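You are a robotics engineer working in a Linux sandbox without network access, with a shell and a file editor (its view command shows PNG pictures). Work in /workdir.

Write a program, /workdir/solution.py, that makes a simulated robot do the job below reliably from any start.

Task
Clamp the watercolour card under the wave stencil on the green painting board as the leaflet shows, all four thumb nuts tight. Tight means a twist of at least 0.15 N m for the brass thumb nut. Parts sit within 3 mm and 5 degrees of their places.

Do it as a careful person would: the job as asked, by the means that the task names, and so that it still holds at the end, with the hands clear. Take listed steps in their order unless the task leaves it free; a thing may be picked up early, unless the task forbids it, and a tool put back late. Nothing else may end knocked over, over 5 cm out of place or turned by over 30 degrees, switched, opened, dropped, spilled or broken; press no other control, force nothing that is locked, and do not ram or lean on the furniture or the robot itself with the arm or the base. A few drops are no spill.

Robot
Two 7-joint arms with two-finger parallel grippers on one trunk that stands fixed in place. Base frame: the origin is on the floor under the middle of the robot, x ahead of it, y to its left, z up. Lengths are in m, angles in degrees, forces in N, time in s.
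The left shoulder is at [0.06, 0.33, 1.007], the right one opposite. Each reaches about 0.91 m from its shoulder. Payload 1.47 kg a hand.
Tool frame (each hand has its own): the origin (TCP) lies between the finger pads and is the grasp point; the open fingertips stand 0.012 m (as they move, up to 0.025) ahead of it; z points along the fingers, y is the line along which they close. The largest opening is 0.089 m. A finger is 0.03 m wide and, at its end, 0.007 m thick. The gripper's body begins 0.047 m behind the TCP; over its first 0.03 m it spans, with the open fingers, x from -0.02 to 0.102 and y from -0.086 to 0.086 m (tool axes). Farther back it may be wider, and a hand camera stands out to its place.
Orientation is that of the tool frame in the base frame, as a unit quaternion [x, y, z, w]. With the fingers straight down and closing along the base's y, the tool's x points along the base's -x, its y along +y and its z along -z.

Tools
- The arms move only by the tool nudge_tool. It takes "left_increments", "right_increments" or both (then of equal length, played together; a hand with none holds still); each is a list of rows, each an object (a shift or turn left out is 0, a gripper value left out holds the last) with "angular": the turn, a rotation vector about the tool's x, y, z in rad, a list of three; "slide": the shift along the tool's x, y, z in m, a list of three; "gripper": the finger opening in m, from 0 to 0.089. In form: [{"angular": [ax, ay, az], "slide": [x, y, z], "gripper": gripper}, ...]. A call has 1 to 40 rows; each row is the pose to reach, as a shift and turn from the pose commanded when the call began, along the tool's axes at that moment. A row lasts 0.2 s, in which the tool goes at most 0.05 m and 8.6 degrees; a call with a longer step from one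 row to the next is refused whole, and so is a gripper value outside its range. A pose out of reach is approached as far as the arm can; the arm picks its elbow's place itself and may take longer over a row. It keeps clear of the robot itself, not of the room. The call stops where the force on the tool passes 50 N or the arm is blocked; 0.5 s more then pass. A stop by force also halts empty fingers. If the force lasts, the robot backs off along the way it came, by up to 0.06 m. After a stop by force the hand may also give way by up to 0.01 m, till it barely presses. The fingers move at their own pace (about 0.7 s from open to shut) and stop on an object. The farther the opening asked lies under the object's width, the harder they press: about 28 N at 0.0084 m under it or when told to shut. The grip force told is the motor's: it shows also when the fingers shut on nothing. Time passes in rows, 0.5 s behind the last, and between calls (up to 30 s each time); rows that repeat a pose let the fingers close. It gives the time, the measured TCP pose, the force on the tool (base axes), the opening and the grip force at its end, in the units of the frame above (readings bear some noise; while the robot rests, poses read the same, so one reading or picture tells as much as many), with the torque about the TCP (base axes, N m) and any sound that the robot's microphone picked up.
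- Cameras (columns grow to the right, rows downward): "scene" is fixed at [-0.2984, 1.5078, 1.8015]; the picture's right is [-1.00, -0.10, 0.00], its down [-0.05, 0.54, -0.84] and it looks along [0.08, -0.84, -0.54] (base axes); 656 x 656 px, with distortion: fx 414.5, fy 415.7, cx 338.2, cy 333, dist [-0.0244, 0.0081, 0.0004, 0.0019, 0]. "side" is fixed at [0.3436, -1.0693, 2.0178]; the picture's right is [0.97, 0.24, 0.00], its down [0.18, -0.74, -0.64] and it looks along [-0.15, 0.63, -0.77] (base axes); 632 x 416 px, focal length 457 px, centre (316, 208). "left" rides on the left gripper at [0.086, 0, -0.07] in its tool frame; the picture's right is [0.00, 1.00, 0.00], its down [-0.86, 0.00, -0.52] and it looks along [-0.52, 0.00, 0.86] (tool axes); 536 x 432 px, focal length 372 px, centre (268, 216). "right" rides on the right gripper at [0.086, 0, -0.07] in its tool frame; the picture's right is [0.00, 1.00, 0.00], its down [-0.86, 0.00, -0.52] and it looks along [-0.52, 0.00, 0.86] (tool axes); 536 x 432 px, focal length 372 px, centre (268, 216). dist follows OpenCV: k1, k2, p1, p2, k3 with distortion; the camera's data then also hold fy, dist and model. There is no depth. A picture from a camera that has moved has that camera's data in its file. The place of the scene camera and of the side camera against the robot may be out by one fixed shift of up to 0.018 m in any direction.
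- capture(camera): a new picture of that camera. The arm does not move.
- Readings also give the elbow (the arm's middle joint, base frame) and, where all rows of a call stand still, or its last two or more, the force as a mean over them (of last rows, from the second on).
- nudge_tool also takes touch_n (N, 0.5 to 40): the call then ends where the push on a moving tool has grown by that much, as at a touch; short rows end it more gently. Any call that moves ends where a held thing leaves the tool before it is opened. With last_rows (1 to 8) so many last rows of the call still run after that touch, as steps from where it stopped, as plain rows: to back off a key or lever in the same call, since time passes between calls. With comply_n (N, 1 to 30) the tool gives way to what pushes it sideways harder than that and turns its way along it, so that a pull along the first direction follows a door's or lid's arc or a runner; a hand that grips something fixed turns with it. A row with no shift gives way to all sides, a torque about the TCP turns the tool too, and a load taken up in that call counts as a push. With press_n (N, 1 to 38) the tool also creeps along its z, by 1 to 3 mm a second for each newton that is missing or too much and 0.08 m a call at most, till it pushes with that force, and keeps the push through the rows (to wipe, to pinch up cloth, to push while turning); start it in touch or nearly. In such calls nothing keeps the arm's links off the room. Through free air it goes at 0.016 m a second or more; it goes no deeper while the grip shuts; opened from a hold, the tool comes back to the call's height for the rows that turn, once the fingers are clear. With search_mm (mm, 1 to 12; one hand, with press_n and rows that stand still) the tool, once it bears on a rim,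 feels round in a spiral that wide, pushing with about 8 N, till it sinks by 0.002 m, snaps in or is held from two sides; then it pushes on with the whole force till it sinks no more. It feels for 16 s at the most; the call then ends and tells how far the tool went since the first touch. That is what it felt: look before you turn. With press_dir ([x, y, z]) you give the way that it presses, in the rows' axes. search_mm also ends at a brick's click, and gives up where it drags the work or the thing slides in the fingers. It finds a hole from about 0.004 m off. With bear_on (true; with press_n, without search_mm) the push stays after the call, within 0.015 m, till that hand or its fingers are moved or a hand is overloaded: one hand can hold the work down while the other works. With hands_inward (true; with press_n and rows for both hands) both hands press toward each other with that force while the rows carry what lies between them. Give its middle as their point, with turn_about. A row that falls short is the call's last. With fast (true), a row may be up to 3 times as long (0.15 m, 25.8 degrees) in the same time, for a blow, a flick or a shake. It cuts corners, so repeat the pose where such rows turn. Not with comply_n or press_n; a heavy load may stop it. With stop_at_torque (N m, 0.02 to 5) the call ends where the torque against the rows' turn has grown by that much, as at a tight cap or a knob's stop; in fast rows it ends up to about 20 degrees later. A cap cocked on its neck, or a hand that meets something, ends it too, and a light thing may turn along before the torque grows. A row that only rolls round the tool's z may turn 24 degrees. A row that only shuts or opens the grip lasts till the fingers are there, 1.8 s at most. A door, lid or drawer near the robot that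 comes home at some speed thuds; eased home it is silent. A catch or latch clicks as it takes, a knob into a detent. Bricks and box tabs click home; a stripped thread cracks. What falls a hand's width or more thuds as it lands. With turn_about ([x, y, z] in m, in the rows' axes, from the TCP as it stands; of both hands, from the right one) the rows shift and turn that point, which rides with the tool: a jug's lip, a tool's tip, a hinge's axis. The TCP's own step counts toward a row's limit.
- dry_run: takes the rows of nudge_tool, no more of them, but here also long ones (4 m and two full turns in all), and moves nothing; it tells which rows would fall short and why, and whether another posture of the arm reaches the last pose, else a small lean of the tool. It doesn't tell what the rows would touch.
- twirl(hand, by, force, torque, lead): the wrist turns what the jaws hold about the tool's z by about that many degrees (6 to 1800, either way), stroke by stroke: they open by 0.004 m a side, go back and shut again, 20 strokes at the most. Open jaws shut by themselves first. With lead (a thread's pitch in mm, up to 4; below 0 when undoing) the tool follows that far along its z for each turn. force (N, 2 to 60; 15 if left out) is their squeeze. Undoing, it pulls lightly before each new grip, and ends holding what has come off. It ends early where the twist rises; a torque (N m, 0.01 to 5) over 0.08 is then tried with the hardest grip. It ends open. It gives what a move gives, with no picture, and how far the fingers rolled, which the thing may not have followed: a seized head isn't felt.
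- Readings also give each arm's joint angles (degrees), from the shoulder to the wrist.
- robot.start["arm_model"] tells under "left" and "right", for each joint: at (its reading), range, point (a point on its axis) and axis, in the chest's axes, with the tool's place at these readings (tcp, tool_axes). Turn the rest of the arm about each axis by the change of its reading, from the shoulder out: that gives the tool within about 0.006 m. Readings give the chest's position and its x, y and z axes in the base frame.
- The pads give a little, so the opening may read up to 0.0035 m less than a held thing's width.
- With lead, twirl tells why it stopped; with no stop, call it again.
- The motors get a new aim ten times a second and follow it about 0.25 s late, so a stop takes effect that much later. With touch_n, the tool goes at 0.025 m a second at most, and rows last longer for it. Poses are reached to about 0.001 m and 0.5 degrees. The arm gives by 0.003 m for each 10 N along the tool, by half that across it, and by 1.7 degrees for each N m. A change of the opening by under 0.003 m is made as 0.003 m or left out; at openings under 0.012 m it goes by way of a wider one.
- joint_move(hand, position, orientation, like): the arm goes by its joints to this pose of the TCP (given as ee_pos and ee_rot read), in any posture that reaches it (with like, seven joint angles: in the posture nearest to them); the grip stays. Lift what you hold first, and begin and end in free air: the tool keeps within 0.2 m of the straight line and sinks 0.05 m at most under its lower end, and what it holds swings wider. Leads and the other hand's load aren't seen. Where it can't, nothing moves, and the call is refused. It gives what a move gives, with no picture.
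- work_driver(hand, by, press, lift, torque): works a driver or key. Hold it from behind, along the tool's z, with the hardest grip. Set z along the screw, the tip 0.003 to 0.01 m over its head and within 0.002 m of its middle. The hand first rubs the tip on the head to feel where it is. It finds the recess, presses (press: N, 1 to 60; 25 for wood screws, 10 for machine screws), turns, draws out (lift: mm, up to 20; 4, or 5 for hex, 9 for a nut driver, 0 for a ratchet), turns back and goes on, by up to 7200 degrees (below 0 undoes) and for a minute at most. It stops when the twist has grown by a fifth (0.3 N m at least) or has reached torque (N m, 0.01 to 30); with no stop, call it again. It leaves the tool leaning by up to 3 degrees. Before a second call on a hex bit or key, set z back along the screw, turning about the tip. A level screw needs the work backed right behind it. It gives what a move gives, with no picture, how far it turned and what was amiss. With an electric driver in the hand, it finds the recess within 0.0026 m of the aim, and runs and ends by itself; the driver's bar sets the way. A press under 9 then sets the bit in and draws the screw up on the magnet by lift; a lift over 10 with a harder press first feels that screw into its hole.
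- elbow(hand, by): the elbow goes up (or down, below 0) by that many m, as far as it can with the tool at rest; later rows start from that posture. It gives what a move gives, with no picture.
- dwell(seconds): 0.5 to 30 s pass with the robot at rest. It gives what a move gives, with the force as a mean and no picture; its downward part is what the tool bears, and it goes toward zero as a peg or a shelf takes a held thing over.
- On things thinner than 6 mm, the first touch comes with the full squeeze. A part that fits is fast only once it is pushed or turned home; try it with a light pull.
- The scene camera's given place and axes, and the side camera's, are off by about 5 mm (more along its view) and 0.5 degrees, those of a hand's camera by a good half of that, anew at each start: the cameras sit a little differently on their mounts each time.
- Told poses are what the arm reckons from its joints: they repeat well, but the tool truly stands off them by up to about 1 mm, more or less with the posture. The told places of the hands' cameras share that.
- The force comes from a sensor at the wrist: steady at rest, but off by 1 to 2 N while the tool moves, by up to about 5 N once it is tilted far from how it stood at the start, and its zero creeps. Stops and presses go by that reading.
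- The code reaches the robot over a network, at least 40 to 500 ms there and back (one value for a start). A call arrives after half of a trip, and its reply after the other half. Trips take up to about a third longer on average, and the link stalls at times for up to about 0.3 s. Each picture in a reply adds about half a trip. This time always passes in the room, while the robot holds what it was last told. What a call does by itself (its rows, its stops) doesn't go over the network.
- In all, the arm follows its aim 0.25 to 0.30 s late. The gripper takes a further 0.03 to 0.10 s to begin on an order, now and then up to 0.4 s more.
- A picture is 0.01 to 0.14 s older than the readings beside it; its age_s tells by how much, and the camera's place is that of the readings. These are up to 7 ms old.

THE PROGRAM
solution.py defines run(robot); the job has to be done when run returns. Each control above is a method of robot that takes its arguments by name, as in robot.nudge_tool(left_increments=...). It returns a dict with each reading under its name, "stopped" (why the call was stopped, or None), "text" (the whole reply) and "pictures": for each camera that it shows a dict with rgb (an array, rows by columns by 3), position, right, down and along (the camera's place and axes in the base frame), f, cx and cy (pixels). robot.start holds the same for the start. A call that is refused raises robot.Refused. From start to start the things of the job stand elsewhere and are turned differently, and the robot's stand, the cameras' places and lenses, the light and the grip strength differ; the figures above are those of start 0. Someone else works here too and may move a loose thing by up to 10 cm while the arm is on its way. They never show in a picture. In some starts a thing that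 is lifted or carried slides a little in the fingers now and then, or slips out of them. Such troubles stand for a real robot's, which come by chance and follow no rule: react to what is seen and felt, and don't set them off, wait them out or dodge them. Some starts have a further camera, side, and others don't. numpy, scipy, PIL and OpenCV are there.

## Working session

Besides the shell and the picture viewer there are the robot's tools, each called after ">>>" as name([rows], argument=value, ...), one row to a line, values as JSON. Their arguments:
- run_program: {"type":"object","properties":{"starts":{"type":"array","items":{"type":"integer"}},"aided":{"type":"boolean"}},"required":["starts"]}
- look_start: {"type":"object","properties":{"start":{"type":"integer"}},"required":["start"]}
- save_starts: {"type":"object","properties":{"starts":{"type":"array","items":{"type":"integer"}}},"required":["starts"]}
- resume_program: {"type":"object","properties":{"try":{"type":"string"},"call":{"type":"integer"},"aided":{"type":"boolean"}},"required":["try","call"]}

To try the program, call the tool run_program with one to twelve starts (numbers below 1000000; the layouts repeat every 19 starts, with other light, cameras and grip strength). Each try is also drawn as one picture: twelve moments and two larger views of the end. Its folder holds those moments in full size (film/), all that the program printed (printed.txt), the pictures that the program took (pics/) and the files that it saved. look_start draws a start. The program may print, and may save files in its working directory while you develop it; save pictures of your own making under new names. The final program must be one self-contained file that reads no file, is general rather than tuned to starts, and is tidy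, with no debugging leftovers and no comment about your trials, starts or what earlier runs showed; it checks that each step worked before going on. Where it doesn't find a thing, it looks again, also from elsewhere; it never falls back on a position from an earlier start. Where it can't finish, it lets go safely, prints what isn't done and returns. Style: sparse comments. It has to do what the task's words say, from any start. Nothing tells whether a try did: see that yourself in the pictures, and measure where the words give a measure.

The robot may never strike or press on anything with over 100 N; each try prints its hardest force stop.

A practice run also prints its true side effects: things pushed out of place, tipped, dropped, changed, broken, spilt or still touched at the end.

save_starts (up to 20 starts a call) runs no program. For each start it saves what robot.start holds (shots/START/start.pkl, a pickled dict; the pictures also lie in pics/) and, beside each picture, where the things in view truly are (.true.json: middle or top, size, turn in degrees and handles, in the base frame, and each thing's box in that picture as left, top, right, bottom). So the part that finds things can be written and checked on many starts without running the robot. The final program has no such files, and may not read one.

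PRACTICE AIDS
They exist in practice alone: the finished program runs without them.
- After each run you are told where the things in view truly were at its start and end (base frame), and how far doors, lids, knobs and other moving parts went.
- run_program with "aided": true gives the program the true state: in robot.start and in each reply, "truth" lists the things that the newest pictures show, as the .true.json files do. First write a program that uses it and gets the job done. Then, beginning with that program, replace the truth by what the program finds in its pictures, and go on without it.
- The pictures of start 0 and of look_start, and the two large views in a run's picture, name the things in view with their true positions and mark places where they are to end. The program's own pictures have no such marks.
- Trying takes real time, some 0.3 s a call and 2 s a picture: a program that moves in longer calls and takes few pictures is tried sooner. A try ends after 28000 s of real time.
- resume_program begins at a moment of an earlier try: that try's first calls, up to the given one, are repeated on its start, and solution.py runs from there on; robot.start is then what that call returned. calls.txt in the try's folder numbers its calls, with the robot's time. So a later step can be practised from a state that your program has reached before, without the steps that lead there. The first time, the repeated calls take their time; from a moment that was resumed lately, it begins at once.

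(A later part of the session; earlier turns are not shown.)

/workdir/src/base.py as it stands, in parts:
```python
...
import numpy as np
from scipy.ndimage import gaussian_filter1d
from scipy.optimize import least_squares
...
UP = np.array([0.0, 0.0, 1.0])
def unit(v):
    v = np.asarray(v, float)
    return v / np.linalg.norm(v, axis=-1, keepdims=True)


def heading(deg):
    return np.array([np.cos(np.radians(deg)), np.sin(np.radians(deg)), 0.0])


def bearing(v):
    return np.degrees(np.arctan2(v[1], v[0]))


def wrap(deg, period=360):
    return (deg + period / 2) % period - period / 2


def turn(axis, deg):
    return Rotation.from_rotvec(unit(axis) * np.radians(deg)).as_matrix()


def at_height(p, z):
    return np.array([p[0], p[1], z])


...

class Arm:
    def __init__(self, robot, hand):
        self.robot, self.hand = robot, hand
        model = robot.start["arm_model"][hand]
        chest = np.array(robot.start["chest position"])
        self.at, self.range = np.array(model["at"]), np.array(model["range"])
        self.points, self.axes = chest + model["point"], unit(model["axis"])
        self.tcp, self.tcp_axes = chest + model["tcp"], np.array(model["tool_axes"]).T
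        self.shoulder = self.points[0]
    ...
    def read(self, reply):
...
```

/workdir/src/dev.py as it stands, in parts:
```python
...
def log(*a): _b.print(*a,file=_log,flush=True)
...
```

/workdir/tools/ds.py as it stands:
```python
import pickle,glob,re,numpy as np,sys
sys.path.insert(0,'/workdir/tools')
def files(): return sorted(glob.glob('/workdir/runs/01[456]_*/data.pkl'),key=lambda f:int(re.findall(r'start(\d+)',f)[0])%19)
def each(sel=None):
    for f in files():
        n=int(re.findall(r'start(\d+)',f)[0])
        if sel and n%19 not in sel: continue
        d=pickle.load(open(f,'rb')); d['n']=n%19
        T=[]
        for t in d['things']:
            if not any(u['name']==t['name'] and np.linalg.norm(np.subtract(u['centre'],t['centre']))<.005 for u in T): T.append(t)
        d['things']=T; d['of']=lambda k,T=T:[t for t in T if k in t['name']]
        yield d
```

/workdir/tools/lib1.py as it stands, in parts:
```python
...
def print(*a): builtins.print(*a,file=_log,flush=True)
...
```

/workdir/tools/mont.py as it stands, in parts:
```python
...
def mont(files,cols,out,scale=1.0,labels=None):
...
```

View /workdir/view/a.png

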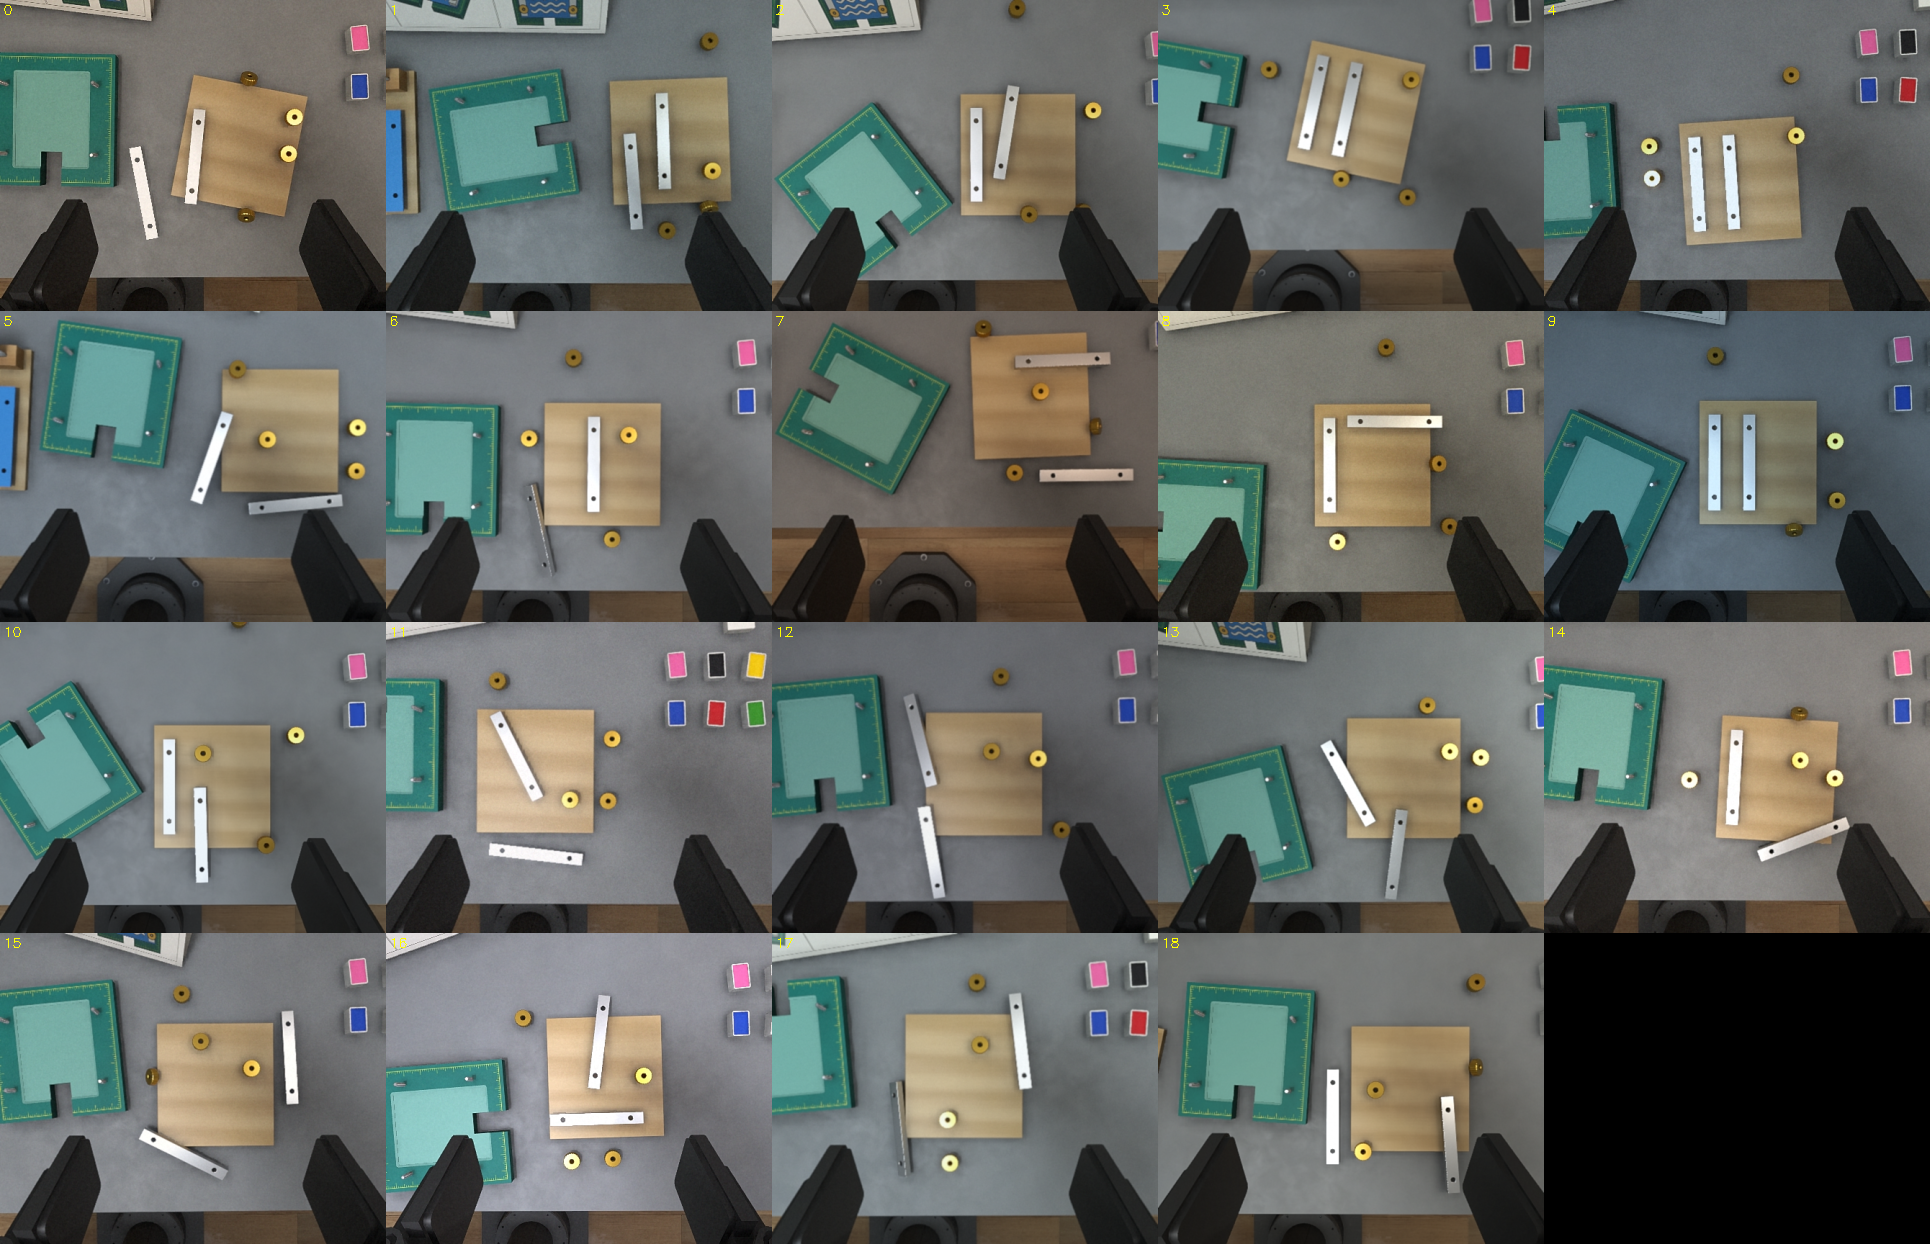

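```bash
cd /workdir; python3 - <<'EOF'
import sys; sys.path.insert(0,'/workdir/tools')
from ds import *; from mont import mont
import cv2
d=next(each([0])); ims=[]
def crop(s,c,r,sc):
    p=s['pic']; v=np.array(c)-p['position']; z=v@p['along']; u=int(p['cx']+p['f']*(v@p['right'])/z); w=int(p['cy']+p['f']*(v@p['down'])/z)
    im=cv2.copyMakeBorder(p['rgb'][...,::-1].copy(),r,r,r,r,cv2.BORDER_CONSTANT)[max(w,0):w+2*r,max(u,0):u+2*r]
    return cv2.resize(im,None,fx=sc,fy=sc,interpolation=cv2.INTER_CUBIC)
for s,t in zip([s for s in d['shots'] if s['tag']=='nut'],d['of']('brass')): ims.append(crop(s,t['centre'],50,4))
d=next(each([15]))
for s,t in zip([s for s in d['shots'] if s['tag']=='nut'],d['of']('brass')): ims.append(crop(s,t['centre'],50,4))
mont(ims,4,'view/a.png')
d=next(each([7]))
mont([s['pic']['rgb'][...,::-1].copy() for s in d['shots'] if s['tag'] in('card','stencil')],2,'view/b.png',1.3)
print([ (t['name'],t['size'],t['foot_top_z']) for t in d['things'] if t['name'][:5] in('paint','stenc','stiff','wave ','clamp')])
EOF
```

```text
[('stiff watercolour card', [0.108, 0.14, 0.002], [0.752, 0.86]), ('wave stencil', [0.158, 0.152, 0.022], [0.756, 0.778]), ('clamp bar', [0.018, 0.144, 0.01], [0.748, 0.758]), ('clamp bar', [0.018, 0.144, 0.01], [0.74, 0.75]), ('clamp board', [0.18, 0.19, 0.008], [0.74, 0.748]), ('painting board leaflet', [0.42, 0.193, 0.265], [0.74, 1.005]), ('stencil rest', [0.19, 0.22, 0.028], [0.74, 0.768])]
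```

View /workdir/view/a.png

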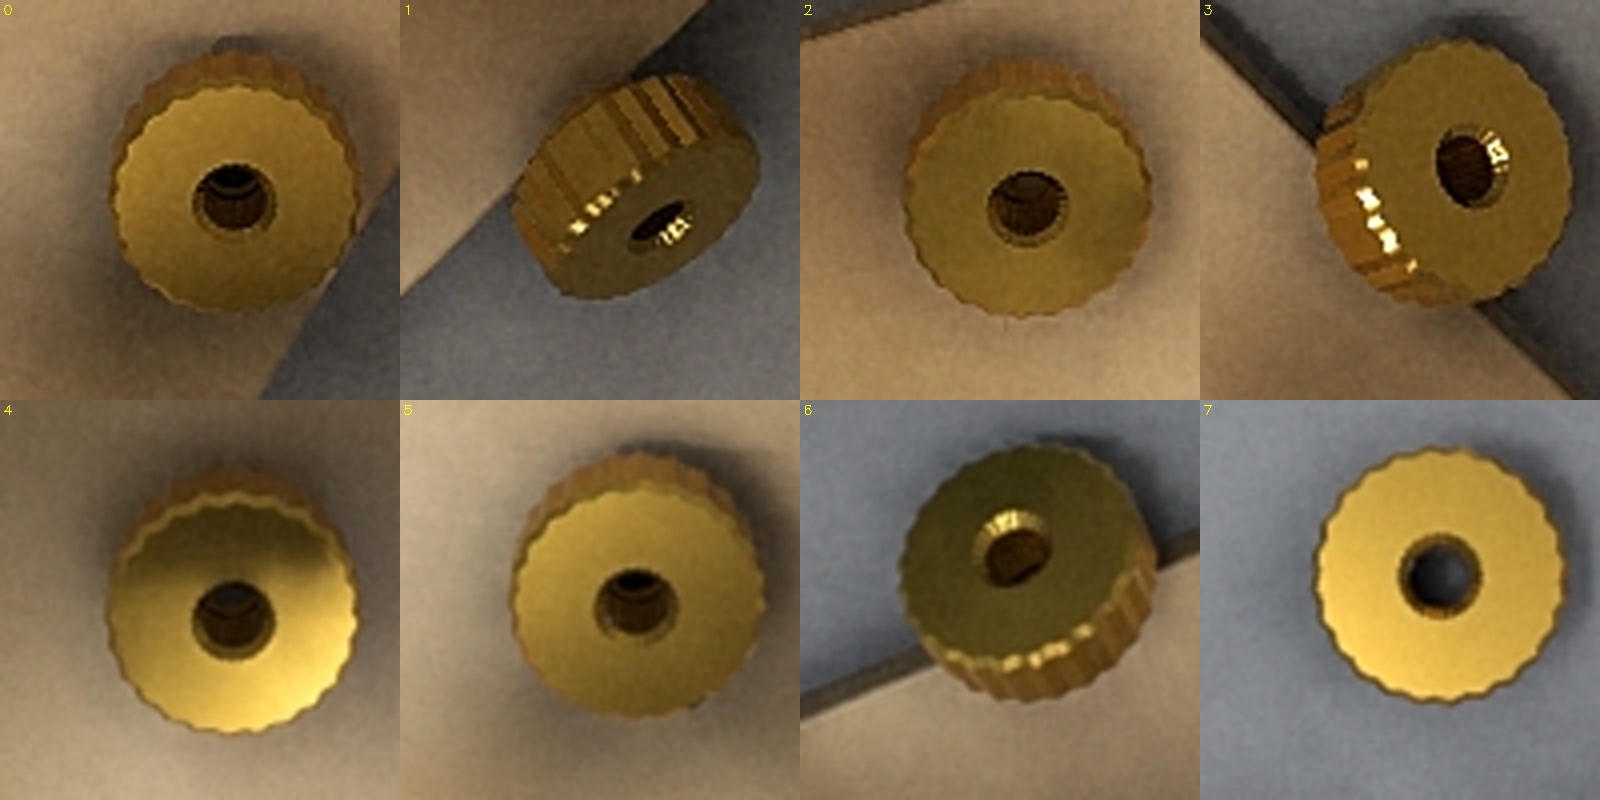

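View /workdir/view/b.png

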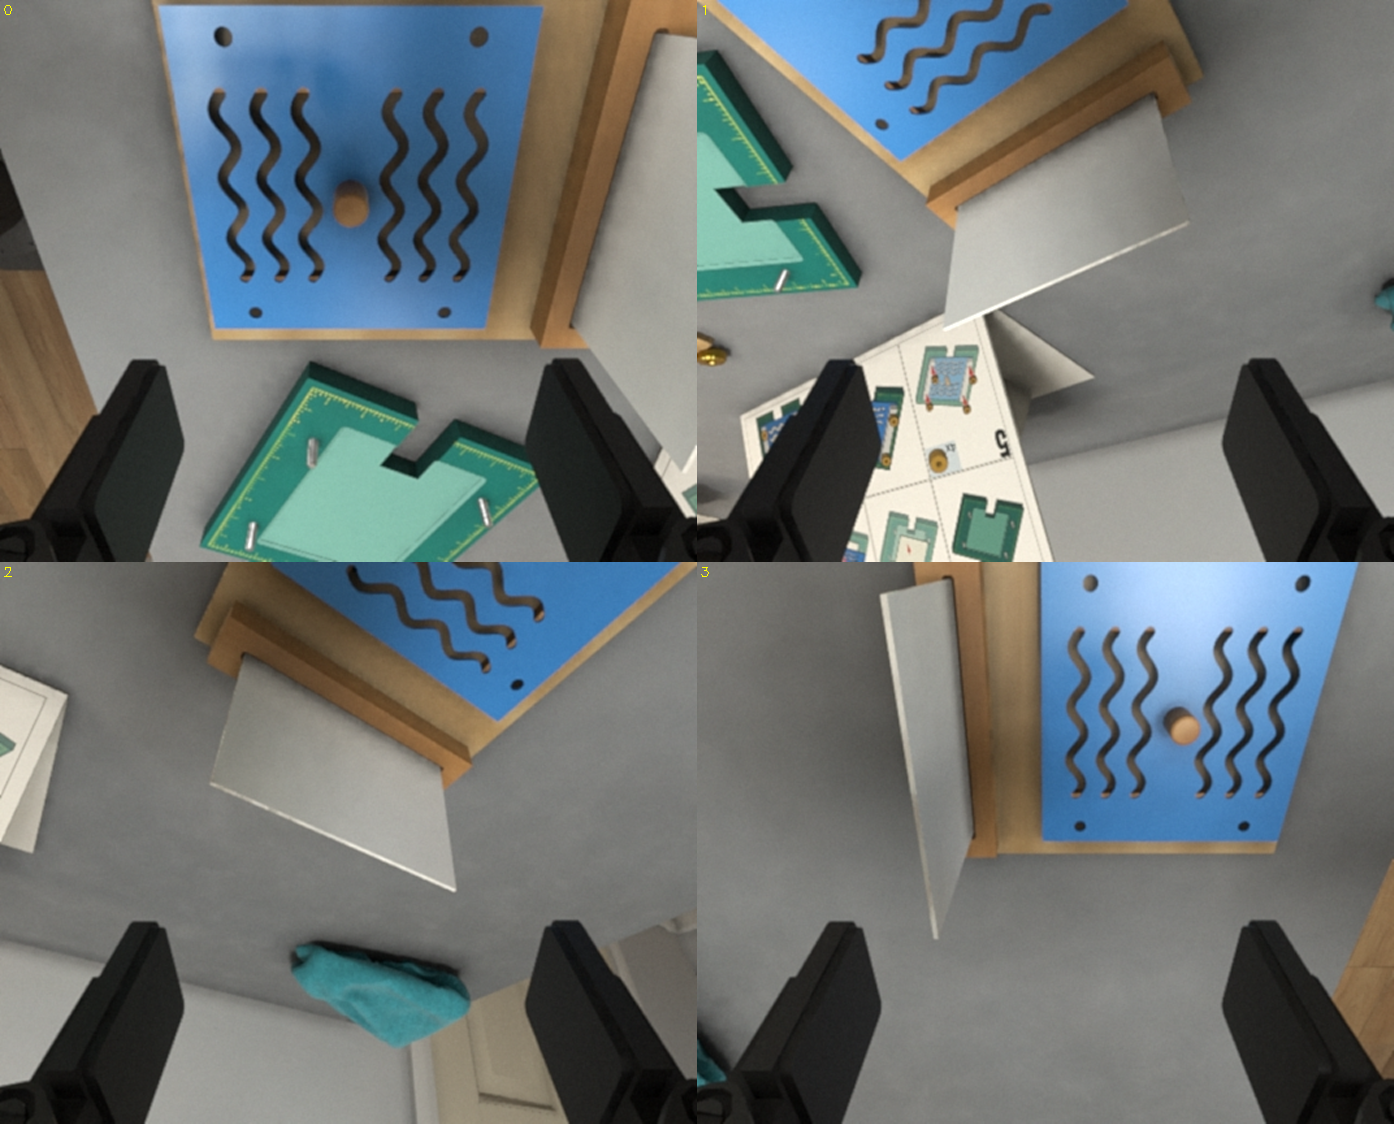

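```bash
cd /workdir; cat > src/vision.py <<'EOF'


class View:
    """One picture of a hand camera, with the fingers masked out."""

    def __init__(self, arm, picture, p, R, width):
        self.arm, self.p, self.R, self.width = arm, p, R, width
        self.rgb = picture["rgb"].astype(np.float32)
        self.f, self.centre = picture["f"], np.array([picture["cx"], picture["cy"]]) - 0.5
        self.told_place = np.array(picture["position"])
        told = np.column_stack([picture["right"], picture["down"], picture["along"]])
        self.told_axes = Rotation.from_matrix(told).as_matrix()
        self.cache = {}
        self.free = np.ones(self.rgb.shape[:2], np.float32)
        sections = ((0.013, 0.010, fingertip(width) + 0.002), (0.018, 0.022, -0.015), (0.022, 0.05, -0.045))
        for side in (-1, 1):
            corners = [(sx * x, side * (width / 2 + y), z)
                       for x, thick, z in sections for sx in (-1, 1) for y in (-0.001, thick)]
            self.hide(p + corners @ R.T)

    def hide(self, corners):
        hull = cv2.convexHull(self.project(corners).astype(np.int32))
        cv2.fillConvexPoly(self.free, hull, 0)

    def pose(self, mount=None):
        mount = self.arm.mount if mount is None else mount
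        return (self.told_place + self.told_axes @ mount[3:],
                self.told_axes @ Rotation.from_rotvec(mount[:3]).as_matrix())

    def project(self, points, mount=None):
        place, axes = self.pose(mount)
        d = (points - place) @ axes
        return d[..., :2] / np.maximum(d[..., 2:], 0.01) * self.f + self.centre

    @staticmethod
    def pick(image, uv):
        uv = np.atleast_3d(uv).astype(np.float32) if uv.ndim == 3 else uv[None].astype(np.float32)
        return cv2.remap(image, uv, None, cv2.INTER_LINEAR)

    def colours(self, points, blur=1.0):
        """Colours at a grid of points, the table's grey being 1, and which of them are in view."""
        uv = self.project(points)
        image = cv2.GaussianBlur(self.rgb, (0, 0), blur) / self.arm.grey
        return self.pick(image, uv), self.pick(self.free, uv) > 0.99

    def edges(self, blur):
        if blur not in self.cache:
            self.cache[blur] = edge_tensor(self.rgb / self.arm.grey, blur)
        return self.cache[blur]


def edge_tensor(image, blur):
    """Colour gradient tensor (xx, xy, yy), scaled to about 1 on the crest of any clear edge."""
    smooth = cv2.GaussianBlur(np.sqrt(image + 0.05), (0, 0), blur)
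    gx, gy = (cv2.Scharr(smooth, -1, *order) / 32 for order in ((1, 0), (0, 1)))
    tensor = np.dstack([(gx * gx).sum(2), (gx * gy).sum(2), (gy * gy).sum(2)])
    size = 2 * int(1.5 * blur + 0.5) + 1
    crest = cv2.dilate(tensor[..., 0] + tensor[..., 2], np.ones((size, size), np.uint8))
    crest = cv2.GaussianBlur(crest, (0, 0), blur)
    return tensor / (crest + (0.025 / blur) ** 2)[..., None]


def green(c):
    return (c[..., 1] > 1.25 * c[..., 0]) & (c[..., 1] > c[..., 2])


def blue(c):
    return (c[..., 2] > 1.25 * c[..., 0]) & (c[..., 2] > 1.1 * c[..., 1])


def wood(c):
    return (c[..., 0] > 1.3 * c[..., 2]) & (c[..., 0] > 1.08 * c[..., 1])


def brass(c):
    return (c[..., 1] > 1.8 * c[..., 2]) & (c[..., 0] > c[..., 1]) | (c[..., 1] > 1.75)


def neutral(c):
    return c.max(-1) < 1.3 * c.min(-1)


def white(c):
    return neutral(c) & (c.min(-1) > 1.2)


class Shape:
    """A thing's edges, from the middle of its underside; an edge shows if one of its two faces does."""

    def __init__(self, size, colour, patch, period=180):
        self.size, self.colour, self.period = np.array(size), colour, period
        self.patch = np.array(patch, float)
        self.edge = np.zeros((0, 4, 3))

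    def line(self, a, b, faces, count):
        a, b = np.array(a, float), np.array(b, float)
        rows = [(a + (b - a) * t, unit(b - a), *faces) for t in (np.arange(count) + 0.5) / count]
        self.edge = np.concatenate([self.edge, rows])
        return self

    def ring(self, centre, radius, face, count, wall=True):
        for out in map(heading, np.arange(count) * 360 / count):
            row = (centre + radius * out, np.cross(UP, out), face * UP, out if wall else face * UP)
            self.edge = np.concatenate([self.edge, [row]])
        return self

    def rim(self, z, face, counts):
        for axis, count in enumerate(counts):
            along, out = np.eye(3)[axis], np.eye(3)[1 - axis]
            for side in (-1, 1):
                middle = side * out * self.size / 2 + z * UP
                half = along * self.size / 2
                self.line(middle - half, middle + half, (face * UP, side * out), count)
        return self

    def holes(self, centres, radius, z, face, count):
        for centre in centres:
            self.ring(at_height(centre, z), radius, face, count, wall=False)
        return self


def patch(xs, ys, z):
    return [(x, y, z) for x in xs for y in ys]


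STUDS = np.array(patch((-0.068, 0.068), (-0.052, 0.052), 0))
BAR_HOLES = np.array(patch([0], (-0.052, 0.052), 0))

BOARD = Shape((0.19, 0.2, 0.018), green, patch((-0.082, 0.082), (-0.07, 0, 0.07), 0.018), 90)
BOARD.rim(0.018, 1, (16, 16))
PLATE = Shape((0.18, 0.19, 0.008), wood, patch((-0.08, 0, 0.08), (-0.085, 0, 0.085), 0.008))
PLATE.rim(0.008, 1, (16, 16)).rim(0, -1, (4, 4))
STENCIL = Shape((0.158, 0.152, 0.002), blue, patch((-0.055, 0.055), (-0.068, -0.03, 0.03, 0.068), 0.002))
STENCIL.rim(0.002, 1, (14, 14)).holes(STUDS, 0.0035, 0.002, 1, 12)
BAR = Shape((0.018, 0.144, 0.01), neutral, patch([0], np.linspace(-0.04, 0.04, 5), 0.01))
BAR.rim(0.01, 1, (5, 14)).rim(0, -1, (3, 8)).holes(BAR_HOLES, 0.0038, 0.01, 1, 12)
NUT = Shape((0.0255, 0.0255, 0.014), brass, [0.008 * heading(a) + 0.012 * UP for a in range(0, 360, 60)], 1)
NUT.ring(0.014 * UP, 0.0126, 1, 32).ring(0.004 * UP, 0.0126, -1, 24).holes([UP], 0.0038, 0.014, 1, 16)


class Thing:
    def __init__(self, shape, p, R, score=0.0):
        self.shape, self.p, self.R, self.score = shape, np.array(p, float), R, score

    @property
    def yaw(self):
        return bearing(self.R[:, 0])

    @property
    def tilt(self):
        return np.degrees(np.arccos(min(self.R[2, 2], 1)))

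    @property
    def middle(self):
        return self.world(self.shape.size * UP / 2)

    def world(self, points):
        return self.p + np.asarray(points) @ self.R.T


def match(shape, places, turns, views, blur):
    """For many poses at once: the edge support of the visible model points, and their number."""
    points, tangents, face_a, face_b = (shape.edge[:, i] @ turns.transpose(0, 2, 1) for i in range(4))
    points = points + places[:, None]
    support, count = np.zeros(len(places)), np.zeros(len(places))
    for view in views:
        place, axes = view.pose()
        ray = place - points
        facing = np.maximum((face_a * ray).sum(-1), (face_b * ray).sum(-1)) / np.linalg.norm(ray[0, 0])
        d, t = -ray @ axes, tangents @ axes
        xy = d[..., :2] / np.maximum(d[..., 2:], 0.01)
        tx, ty = np.moveaxis(t[..., :2] - xy * t[..., 2:], -1, 0)
        uv = xy * view.f + view.centre
        xx, xy, yy = np.moveaxis(view.pick(view.edges(blur), uv), -1, 0)
        across = (xx * ty * ty - 2 * xy * tx * ty + yy * tx * tx) / (tx * tx + ty * ty + 1e-9)
        weight = np.clip(facing / 0.2, 0, 1) * view.pick(view.free, uv)
        support += (weight * across).sum(1)
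        count += weight.sum(1)
    return support, count


def seen_in(thing, views):
    uv = [view.project(thing.world(thing.shape.edge[:, 0])) for view in views]
    return [view for view, at in zip(views, uv) if view.pick(view.free, at).mean() > 0.3]


def refine(thing, views, spread, blurs=(2.5, 1.0), prior=0.0):
    """The best pose near a guess; spread holds the doubt in x, y, z (m) and about them (degrees)."""
    views = seen_in(thing, views)
    if not views:
        return Thing(thing.shape, thing.p, thing.R)
    rng = np.random.default_rng(0)
    scale = np.r_[spread[:3], np.radians(spread[3:])]
    mean, cov = np.zeros(6), np.eye(6)

    def poses(draws):
        turns = thing.R @ Rotation.from_rotvec(draws[:, 3:] * scale[3:]).as_matrix()
        pivot = thing.shape.size * UP / 2
        return thing.middle + draws[:, :3] * scale[:3] @ thing.R.T - turns @ pivot, turns

    for blur in blurs:
        for _ in range(7):
            draws = rng.multivariate_normal(mean, cov, 160)
            draws[0] = mean
            support, count = match(thing.shape, *poses(draws), views, blur)
            merit = (support - 0.3 * count) / len(thing.shape.edge) - prior * (draws**2).sum(1)
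            best = draws[np.argsort(-merit)[:20]]
            cov = 0.2 * cov + 0.8 * (best - mean).T @ (best - mean) / len(best) + 1e-6 * np.eye(6)
            mean = best.mean(0)
    places, turns = poses(mean[None])
    support, count = match(thing.shape, places, turns, views, 1.0)
    return Thing(thing.shape, places[0], turns[0], support[0] / (count[0] + 5))


def colour_share(thing, views):
    points = thing.world(thing.shape.patch)[None]
    hits = [thing.shape.colour(c[seen]) for c, seen in (view.colours(points) for view in views)]
    hits = np.concatenate(hits)
    return hits.mean() if len(hits) else 0.0


def plan_grid(low, high, z, cell):
    xs, ys = np.arange(low[0], high[0], cell), np.arange(low[1], high[1], cell)
    return np.dstack([*np.meshgrid(xs, ys), np.full((len(ys), len(xs)), z)])


def proposals(shape, views, z, area, count):
    """Level poses at which the shape's top outline fits the pictures best, laid flat at height z."""
    cell = 0.002
    grid = plan_grid(*area, z + shape.size[2], cell)
    field, tint, cover = np.zeros(grid.shape[:2], complex), np.zeros(grid.shape[:2]), 0.3
    for view in views:
        pixel = np.linalg.norm(view.pose()[0][2] - z) / view.f
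        colours, seen = view.colours(grid, max(0.6, 0.4 * cell / pixel))
        seen = cv2.erode(seen.astype(np.uint8), np.ones((5, 5), np.uint8))
        xx, xy, yy = np.moveaxis(edge_tensor(colours, 0.9), -1, 0)
        field += seen * (xx - yy + 2j * xy)
        tint += seen * shape.colour(colours)
        cover = cover + seen
    size = [cv2.getOptimalDFTSize(n + 80) for n in field.shape]
    field, tint = fft.fft2((field / cover).astype(np.complex64), size), fft.rfft2(tint / cover, size)
    top = shape.edge[(shape.edge[:, 2, 2] > 0.9)]
    yaws = np.arange(0, shape.period, 2.5)
    fits = []
    for yaw in yaws:
        edge = top @ turn(UP, yaw).T
        outline, inside = np.zeros(size, np.complex64), np.zeros(size, np.float32)
        spots = tuple(np.round(-edge[:, 0, 1::-1] / cell).astype(int).T)
        np.add.at(outline, spots, -(edge[:, 1, 0] - 1j * edge[:, 1, 1]) ** 2 / len(edge))
        spots = tuple(np.round(-(shape.patch @ turn(UP, yaw).T)[:, 1::-1] / cell).astype(int).T)
        np.add.at(inside, spots, 1 / len(shape.patch))
        fit = fft.ifft2(field * fft.fft2(outline)).real * fft.irfft2(tint * fft.rfft2(inside), size)
        fits.append(fit[:grid.shape[0], :grid.shape[1]].astype(np.float32))
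    best, which = np.max(fits, 0), np.argmax(fits, 0)
    found = []
    for _ in range(count):
        i, j = np.unravel_index(best.argmax(), best.shape)
        if best[i, j] < 0.04:
            break
        found.append(Thing(shape, at_height(grid[i, j], z), turn(UP, yaws[which[i, j]]), best[i, j]))
        cv2.circle(best, (j, i), 8, 0, -1)
    return found


def ruler_points():
    side = [(s * 0.0888, t, 0, 0, 1, 0) for s in (-1, 1) for t in np.arange(-0.092, 0.0921, 0.0015)]
    ends = [(t, s * 0.094, 0, 1, 0, 0) for s in (-1, 1) for t in np.arange(-0.087, 0.0871, 0.0015)]
    return np.array(side + ends).reshape(-1, 2, 3) + [[0, 0, BOARD.size[2]], [0, 0, 0]]


RULER = ruler_points()


def ruler_marks(view, board, mount, reach):
    """Where the board's yellow frame line crosses the normals of its expected image."""
    uv = view.project(board.world(RULER[:, 0]), mount)
    along = unit(view.project(board.world(RULER[:, 0] + 0.001 * RULER[:, 1]), mount) - uv)
    normal = along[:, ::-1] * [-1, 1]
    steps = np.arange(-reach - 4, reach + 4.01, 0.5)
    probes = uv[:, None] + steps[:, None] * normal[:, None]
    red, grn, blu = np.moveaxis(view.pick(view.rgb / view.arm.grey, probes), -1, 0)
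    ridge = -gaussian_filter1d(red - 0.5 * blu, 2.4, axis=1, order=2)
    ridge[(grn < 1.12 * blu) | (grn < 0.9 * red) | (view.pick(view.free, probes) < 0.99)] = -1
    ridge[:, :8] = ridge[:, -8:] = -1
    i, k = np.arange(len(uv)), np.clip(ridge.argmax(1), 1, len(steps) - 2)
    before, peak, after = ridge[i, k - 1], ridge[i, k], ridge[i, k + 1]
    good = (peak > 0.003) & (before > 0) & (after > 0)
    offset = steps[k] + 0.25 * (before - after) / np.where(good, before - 2 * peak + after - 1e-9, -1)
    return i[good], (uv + normal * offset[:, None])[good], normal[good]


def fit_board(board, views, reaches=(8, 4, 2), calibrate=False):
    """The board's place from its frame line; to calibrate, the camera's mount is fitted too."""
    scale = np.array([0.01, 0.01, 3.0, 0.01, 0.01, 0.01, 0.005, 0.005, 0.005])

    def unpack(x):
        placed = Thing(BOARD, board.p + [x[0], x[1], 0], turn(UP, board.yaw + x[2]))
        return placed, x[3:] if calibrate else None

    def misfit(x):
        placed, mount = unpack(x)
        points = placed.world(RULER[:, 0])
        errors = [((view.project(points[i], mount) - at) * normal).sum(1)
                  for view, (i, at, normal) in zip(views, marks)]
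        return np.concatenate([*errors, 0.3 * x / scale[:len(x)]])

    x = np.r_[0, 0, 0, views[0].arm.mount] if calibrate else np.zeros(3)
    for reach in reaches:
        marks = [ruler_marks(view, *unpack(x), reach) for view in views]
        x = least_squares(misfit, x, loss="cauchy", f_scale=max(0.3, reach / 6), x_scale=scale[:len(x)]).x
    placed, mount = unpack(x)
    expected = sum(view.pick(view.free, view.project(placed.world(RULER[:, 0]), mount)).sum() for view in views)
    placed.score = (np.abs(misfit(x)) < 0.8).sum() / (expected + 60)
    if calibrate:
        views[0].arm.mount = mount
    return placed
EOF
python3 - <<'EOF'
s=open('/workdir/src/base.py').read()
s=s.replace("from scipy.ndimage","from scipy import fft\nfrom scipy.ndimage")
s=s.replace("class Arm:",'''def fingertip(width):
    """How far the fingertips stand ahead of the TCP at this opening."""
    return np.interp(width, (0, 0.018, 0.026, 0.04, 0.06, 0.089), (0.0246, 0.0256, 0.0252, 0.0244, 0.0214, 0.0125))


class Arm:''')
open('/workdir/src/base.py','w').write(s)
EOF
cat > tools/off.py <<'EOF'
import sys,time; sys.path.insert(0,'/workdir/tools')
from ds import *; from mont import mont
exec(open('/workdir/src/base.py').read()+open('/workdir/src/vision.py').read())
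np.set_printoptions(suppress=True,linewidth=220,precision=4)
class FA:
    def __init__(s,h): s.hand=h; s.mount=np.zeros(6); s.grey=np.ones(3,np.float32)
def views(d):
    arms={h:FA(h) for h in('left','right')}; V=[]
    for s in d['shots']:
        v=View(arms[s['hand']],s['pic'],s['p'],s['R'],s['width']); v.tag=s['tag']; V.append(v)
    for a in arms.values():
        px=np.concatenate([v.rgb[::4,::4][v.free[::4,::4]>0] for v in V if v.arm is a and v.tag=='survey'])
        g=np.median(px,0)
        for k in range(3):
            c=px/g; g=np.median(px[(c.max(1)<1.15*c.min(1))&(abs(np.log(c.mean(1)+1e-3))<.35)],0)
        a.grey=g.astype(np.float32)
    return arms,V
def sel(V,h,*tags): return [v for v in V if v.arm.hand==h and v.tag in tags]
def draw(v,things,sc=1):
    im=cv2.resize(v.rgb[...,::-1].astype(np.uint8),None,fx=sc,fy=sc,interpolation=cv2.INTER_CUBIC)
    for t in things:
        P=t.world(t.shape.edge[:,0]); ray=v.pose()[0]-P
        vis=np.maximum((t.shape.edge[:,2]@t.R.T*ray).sum(1),(t.shape.edge[:,3]@t.R.T*ray).sum(1))>0
        for u in v.project(P)[vis]: cv2.circle(im,tuple(np.round(((u+.5)*sc-.5)*16).astype(int).tolist()),16,(255,0,255),-1,cv2.LINE_AA,4)
    return im
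EOF
cat > tools/t1.py <<'EOF'
from off import *
AREA=((.35,-.65),(1.0,.5))
cal={}
for d in each():
    arms,V=views(d); t0=time.time(); tb=d['of']('green')[0]
    S=[v for v in V if v.tag=='survey']
    pr=proposals(BOARD,S,.74,AREA,2); t1=time.time()
    b=refine(pr[0],S,(.004,.004,0,0,0,2))
    c=[fit_board(Thing(BOARD,b.p,turn(UP,b.yaw+k)),[v]) for k in(0,90) for v in sel(V,'right','survey')[4:]]
    out=f"{d['n']:2d} grey {arms['right'].grey} prop {[round(float(p.score),2) for p in pr]} ref {b.score:.2f} {[round(float(k.score),2) for k in c]} dyaw {[round(float(wrap(k.yaw-tb['yaw'],180))) for k in c]}"
    for h in arms:
        vs=seen_in(b,sel(V,h,'survey','board'))
        k=fit_board(max(c,key=lambda k:k.score),vs,(12,6,3,2,2),True)
        out+=f" | {h[0]} {k.score:.2f} {((k.p-tb['centre'])[:2]*1e3).round(1)} {wrap(k.yaw-tb['yaw'],180):.1f} m {(arms[h].mount[3:]*1e3).round(1)}"
        cal[d['n'],h]=arms[h].mount
    print(out,f't {t1-t0:.1f} {time.time()-t1:.1f}')
pickle.dump(cal,open('/workdir/view/cal.pkl','wb'))
v=V[-1]; cv2.imwrite('/workdir/view/a.png',(v.rgb[...,::-1]*(1+2*(1-v.free[...,None]))+30*(1-v.free[...,None])).clip(0,255).astype(np.uint8))
EOF
python3 tools/t1.py
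```

```text
 0 grey [112. 107. 100.] prop [0.48, 0.3] ref 0.50 [0.71, 0.44] dyaw [0, 90] | l 0.91 [ 1.9 -1.5] -0.2 m [ -1.6   0.7 -10.1] | r 0.92 [ 0.7 -1.3] -0.2 m [-3.1  0.8  2.8] t 1.3 1.2
 1 grey [100. 108. 111.] prop [0.46, 0.28] ref 0.41 [0.47, 0.43] dyaw [0, 90] | l 0.92 [-0.7  1.2] 0.1 m [ 2.2  1.5 -2.7] | r 0.92 [ 0.4 -0.2] 0.1 m [-0.9 -1.8  6.8] t 1.4 1.4
 2 grey [110. 112. 111.] prop [0.31, 0.27] ref 0.38 [0.47, 0.62] dyaw [-90, 0] | l 0.91 [0.6 0.7] -0.1 m [-1.3  2.4 -2.3] | r 0.92 [ 0.5 -0.5] 0.0 m [ 1.4 -2.2 -2.3] t 1.2 0.9
 3 grey [115. 120. 121.] prop [0.35, 0.31] ref 0.32 [0.4, 0.53] dyaw [90, 0] | l 0.93 [-1.  -2.2] -0.1 m [-0.5  3.9  2.1] | r 0.92 [ 0.4 -0.4] 0.0 m [-0.5 -1.8  3.5] t 1.0 1.3
 4 grey [101. 106. 108.] prop [0.32, 0.24] ref 0.40 [0.36, 0.83] dyaw [90, 0] | l 0.89 [-0.3  2.8] -0.3 m [-1.3  2.1  8. ] | r 0.92 [0.2 1.1] -0.3 m [-0.5 -1.3  0.6] t 1.1 1.2
 5 grey [109. 116. 122.] prop [0.49, 0.34] ref 0.37 [0.67, 0.41] dyaw [0, 89] | l 0.92 [ 2. -0.] -0.2 m [ 2.5  2.2 -1.7] | r 0.91 [ 0.2 -0.9] -0.2 m [1.6 0.8 2.5] t 1.1 1.3
 6 grey [108. 111. 114.] prop [0.5, 0.31] ref 0.49 [0.86, 0.41] dyaw [0, 90] | l 0.92 [-0.4  0.8] 0.1 m [ 3.1 -0.7 -0.1] | r 0.93 [ 0.3 -0.3] -0.0 m [-1.3 -3.   2.5] t 1.2 1.2
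 7 grey [103.  95.  88.] prop [0.32, 0.29] ref 0.37 [0.44, 0.38] dyaw [-90, 0] | l 0.44 [-9.   2.2] 86.4 m [-4.7  4.1  6.1] | r 0.44 [ -4.5 -10.6] -88.9 m [ -3.5   2.4 -10. ] t 1.3 1.5
 8 grey [113. 111. 102.] prop [0.38, 0.3] ref 0.51 [0.84, 0.44] dyaw [0, 90] | l 0.92 [-1.3 -0.5] -0.3 m [ 1.6  1.1 -0.3] | r 0.92 [0.2 0.8] -0.5 m [ 0.4 -2.8  2.1] t 1.2 1.0
 9 grey [ 82.  96. 107.] prop [0.48, 0.31] ref 0.45 [0.45, 0.44] dyaw [0, -90] | l 0.90 [0.8 1. ] 0.2 m [0.7 4.1 4.9] | r 0.94 [ 1.4 -0.5] 0.1 m [1.5 1.3 6.6] t 1.5 1.0
10 grey [115. 121. 126.] prop [0.31, 0.24] ref 0.30 [0.41, 0.45] dyaw [90, 0] | l 0.91 [1.4 0.3] -0.6 m [ 1.  -1.  -0.5] | r 0.93 [0.7 0.1] -0.5 m [ 1.3 -6.1  4.1] t 1.3 1.2
11 grey [123. 124. 128.] prop [0.47, 0.31] ref 0.57 [0.45, 0.41] dyaw [-1, 89] | l 0.92 [-0.6 -1.1] -0.5 m [-0.7  1.5 -1. ] | r 0.90 [-0.5  0.3] -0.5 m [ 2.7 -3.6  4. ] t 1.1 1.2
12 grey [ 95.  97. 101.] prop [0.31, 0.25] ref 0.38 [0.41, 0.56] dyaw [90, -1] | l 0.87 [-1.3  0.3] -0.4 m [2.2 0.5 0.7] | r 0.92 [ 0.1 -0.2] -0.5 m [1.5 0.4 3.2] t 1.2 1.4
13 grey [108. 112. 111.] prop [0.33, 0.26] ref 0.40 [0.45, 0.45] dyaw [-90, 0] | l 0.88 [0.5 1.7] 0.4 m [ 1.6 -2.  -2.8] | r 0.93 [0.3 0.3] 0.4 m [ 0.4 -5.9 -6.2] t 1.2 1.3
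14 grey [131. 129. 125.] prop [0.49, 0.32] ref 0.48 [0.77, 0.44] dyaw [-1, 89] | l 0.92 [ 0.6 -1.7] -0.4 m [-1.   1.4  3. ] | r 0.89 [-0.5  0.1] -0.3 m [ 0.2 -0.2  2.9] t 1.3 1.2
15 grey [121. 123. 126.] prop [0.39, 0.3] ref 0.38 [0.41, 0.76] dyaw [-89, 0] | l 0.92 [ 0.4 -0.5] 0.4 m [-0.4  2.  -6.3] | r 0.92 [-0.6  1. ] 0.4 m [-4.1  0.3  2.9] t 1.6 1.2
16 grey [138. 139. 147.] prop [0.49, 0.32] ref 0.53 [0.48, 0.44] dyaw [0, 90] | l 0.93 [1.2 0.9] -0.4 m [-1.2 -1.1  2.8] | r 0.89 [0.3 0.4] -0.4 m [-1.2 -1.7 -2.8] t 1.1 0.9
17 grey [122. 129. 132.] prop [0.33, 0.29] ref 0.34 [0.4, 0.45] dyaw [-90, 0] | l 0.92 [ 0.6 -1.6] -0.1 m [0.7 2.8 0.3] | r 0.83 [-0.   0.5] 0.1 m [-0.6 -3.6  5. ] t 1.3 1.2
18 grey [110. 111. 109.] prop [0.45, 0.3] ref 0.46 [0.41, 0.41] dyaw [0, -90] | l 0.91 [-1.1 -0.9] 0.4 m [ 0.2 -0.6  1.8] | r 0.92 [-0.3 -0.3] 0.3 m [-1.3  3.3 10. ] t 1.2 1.0
```

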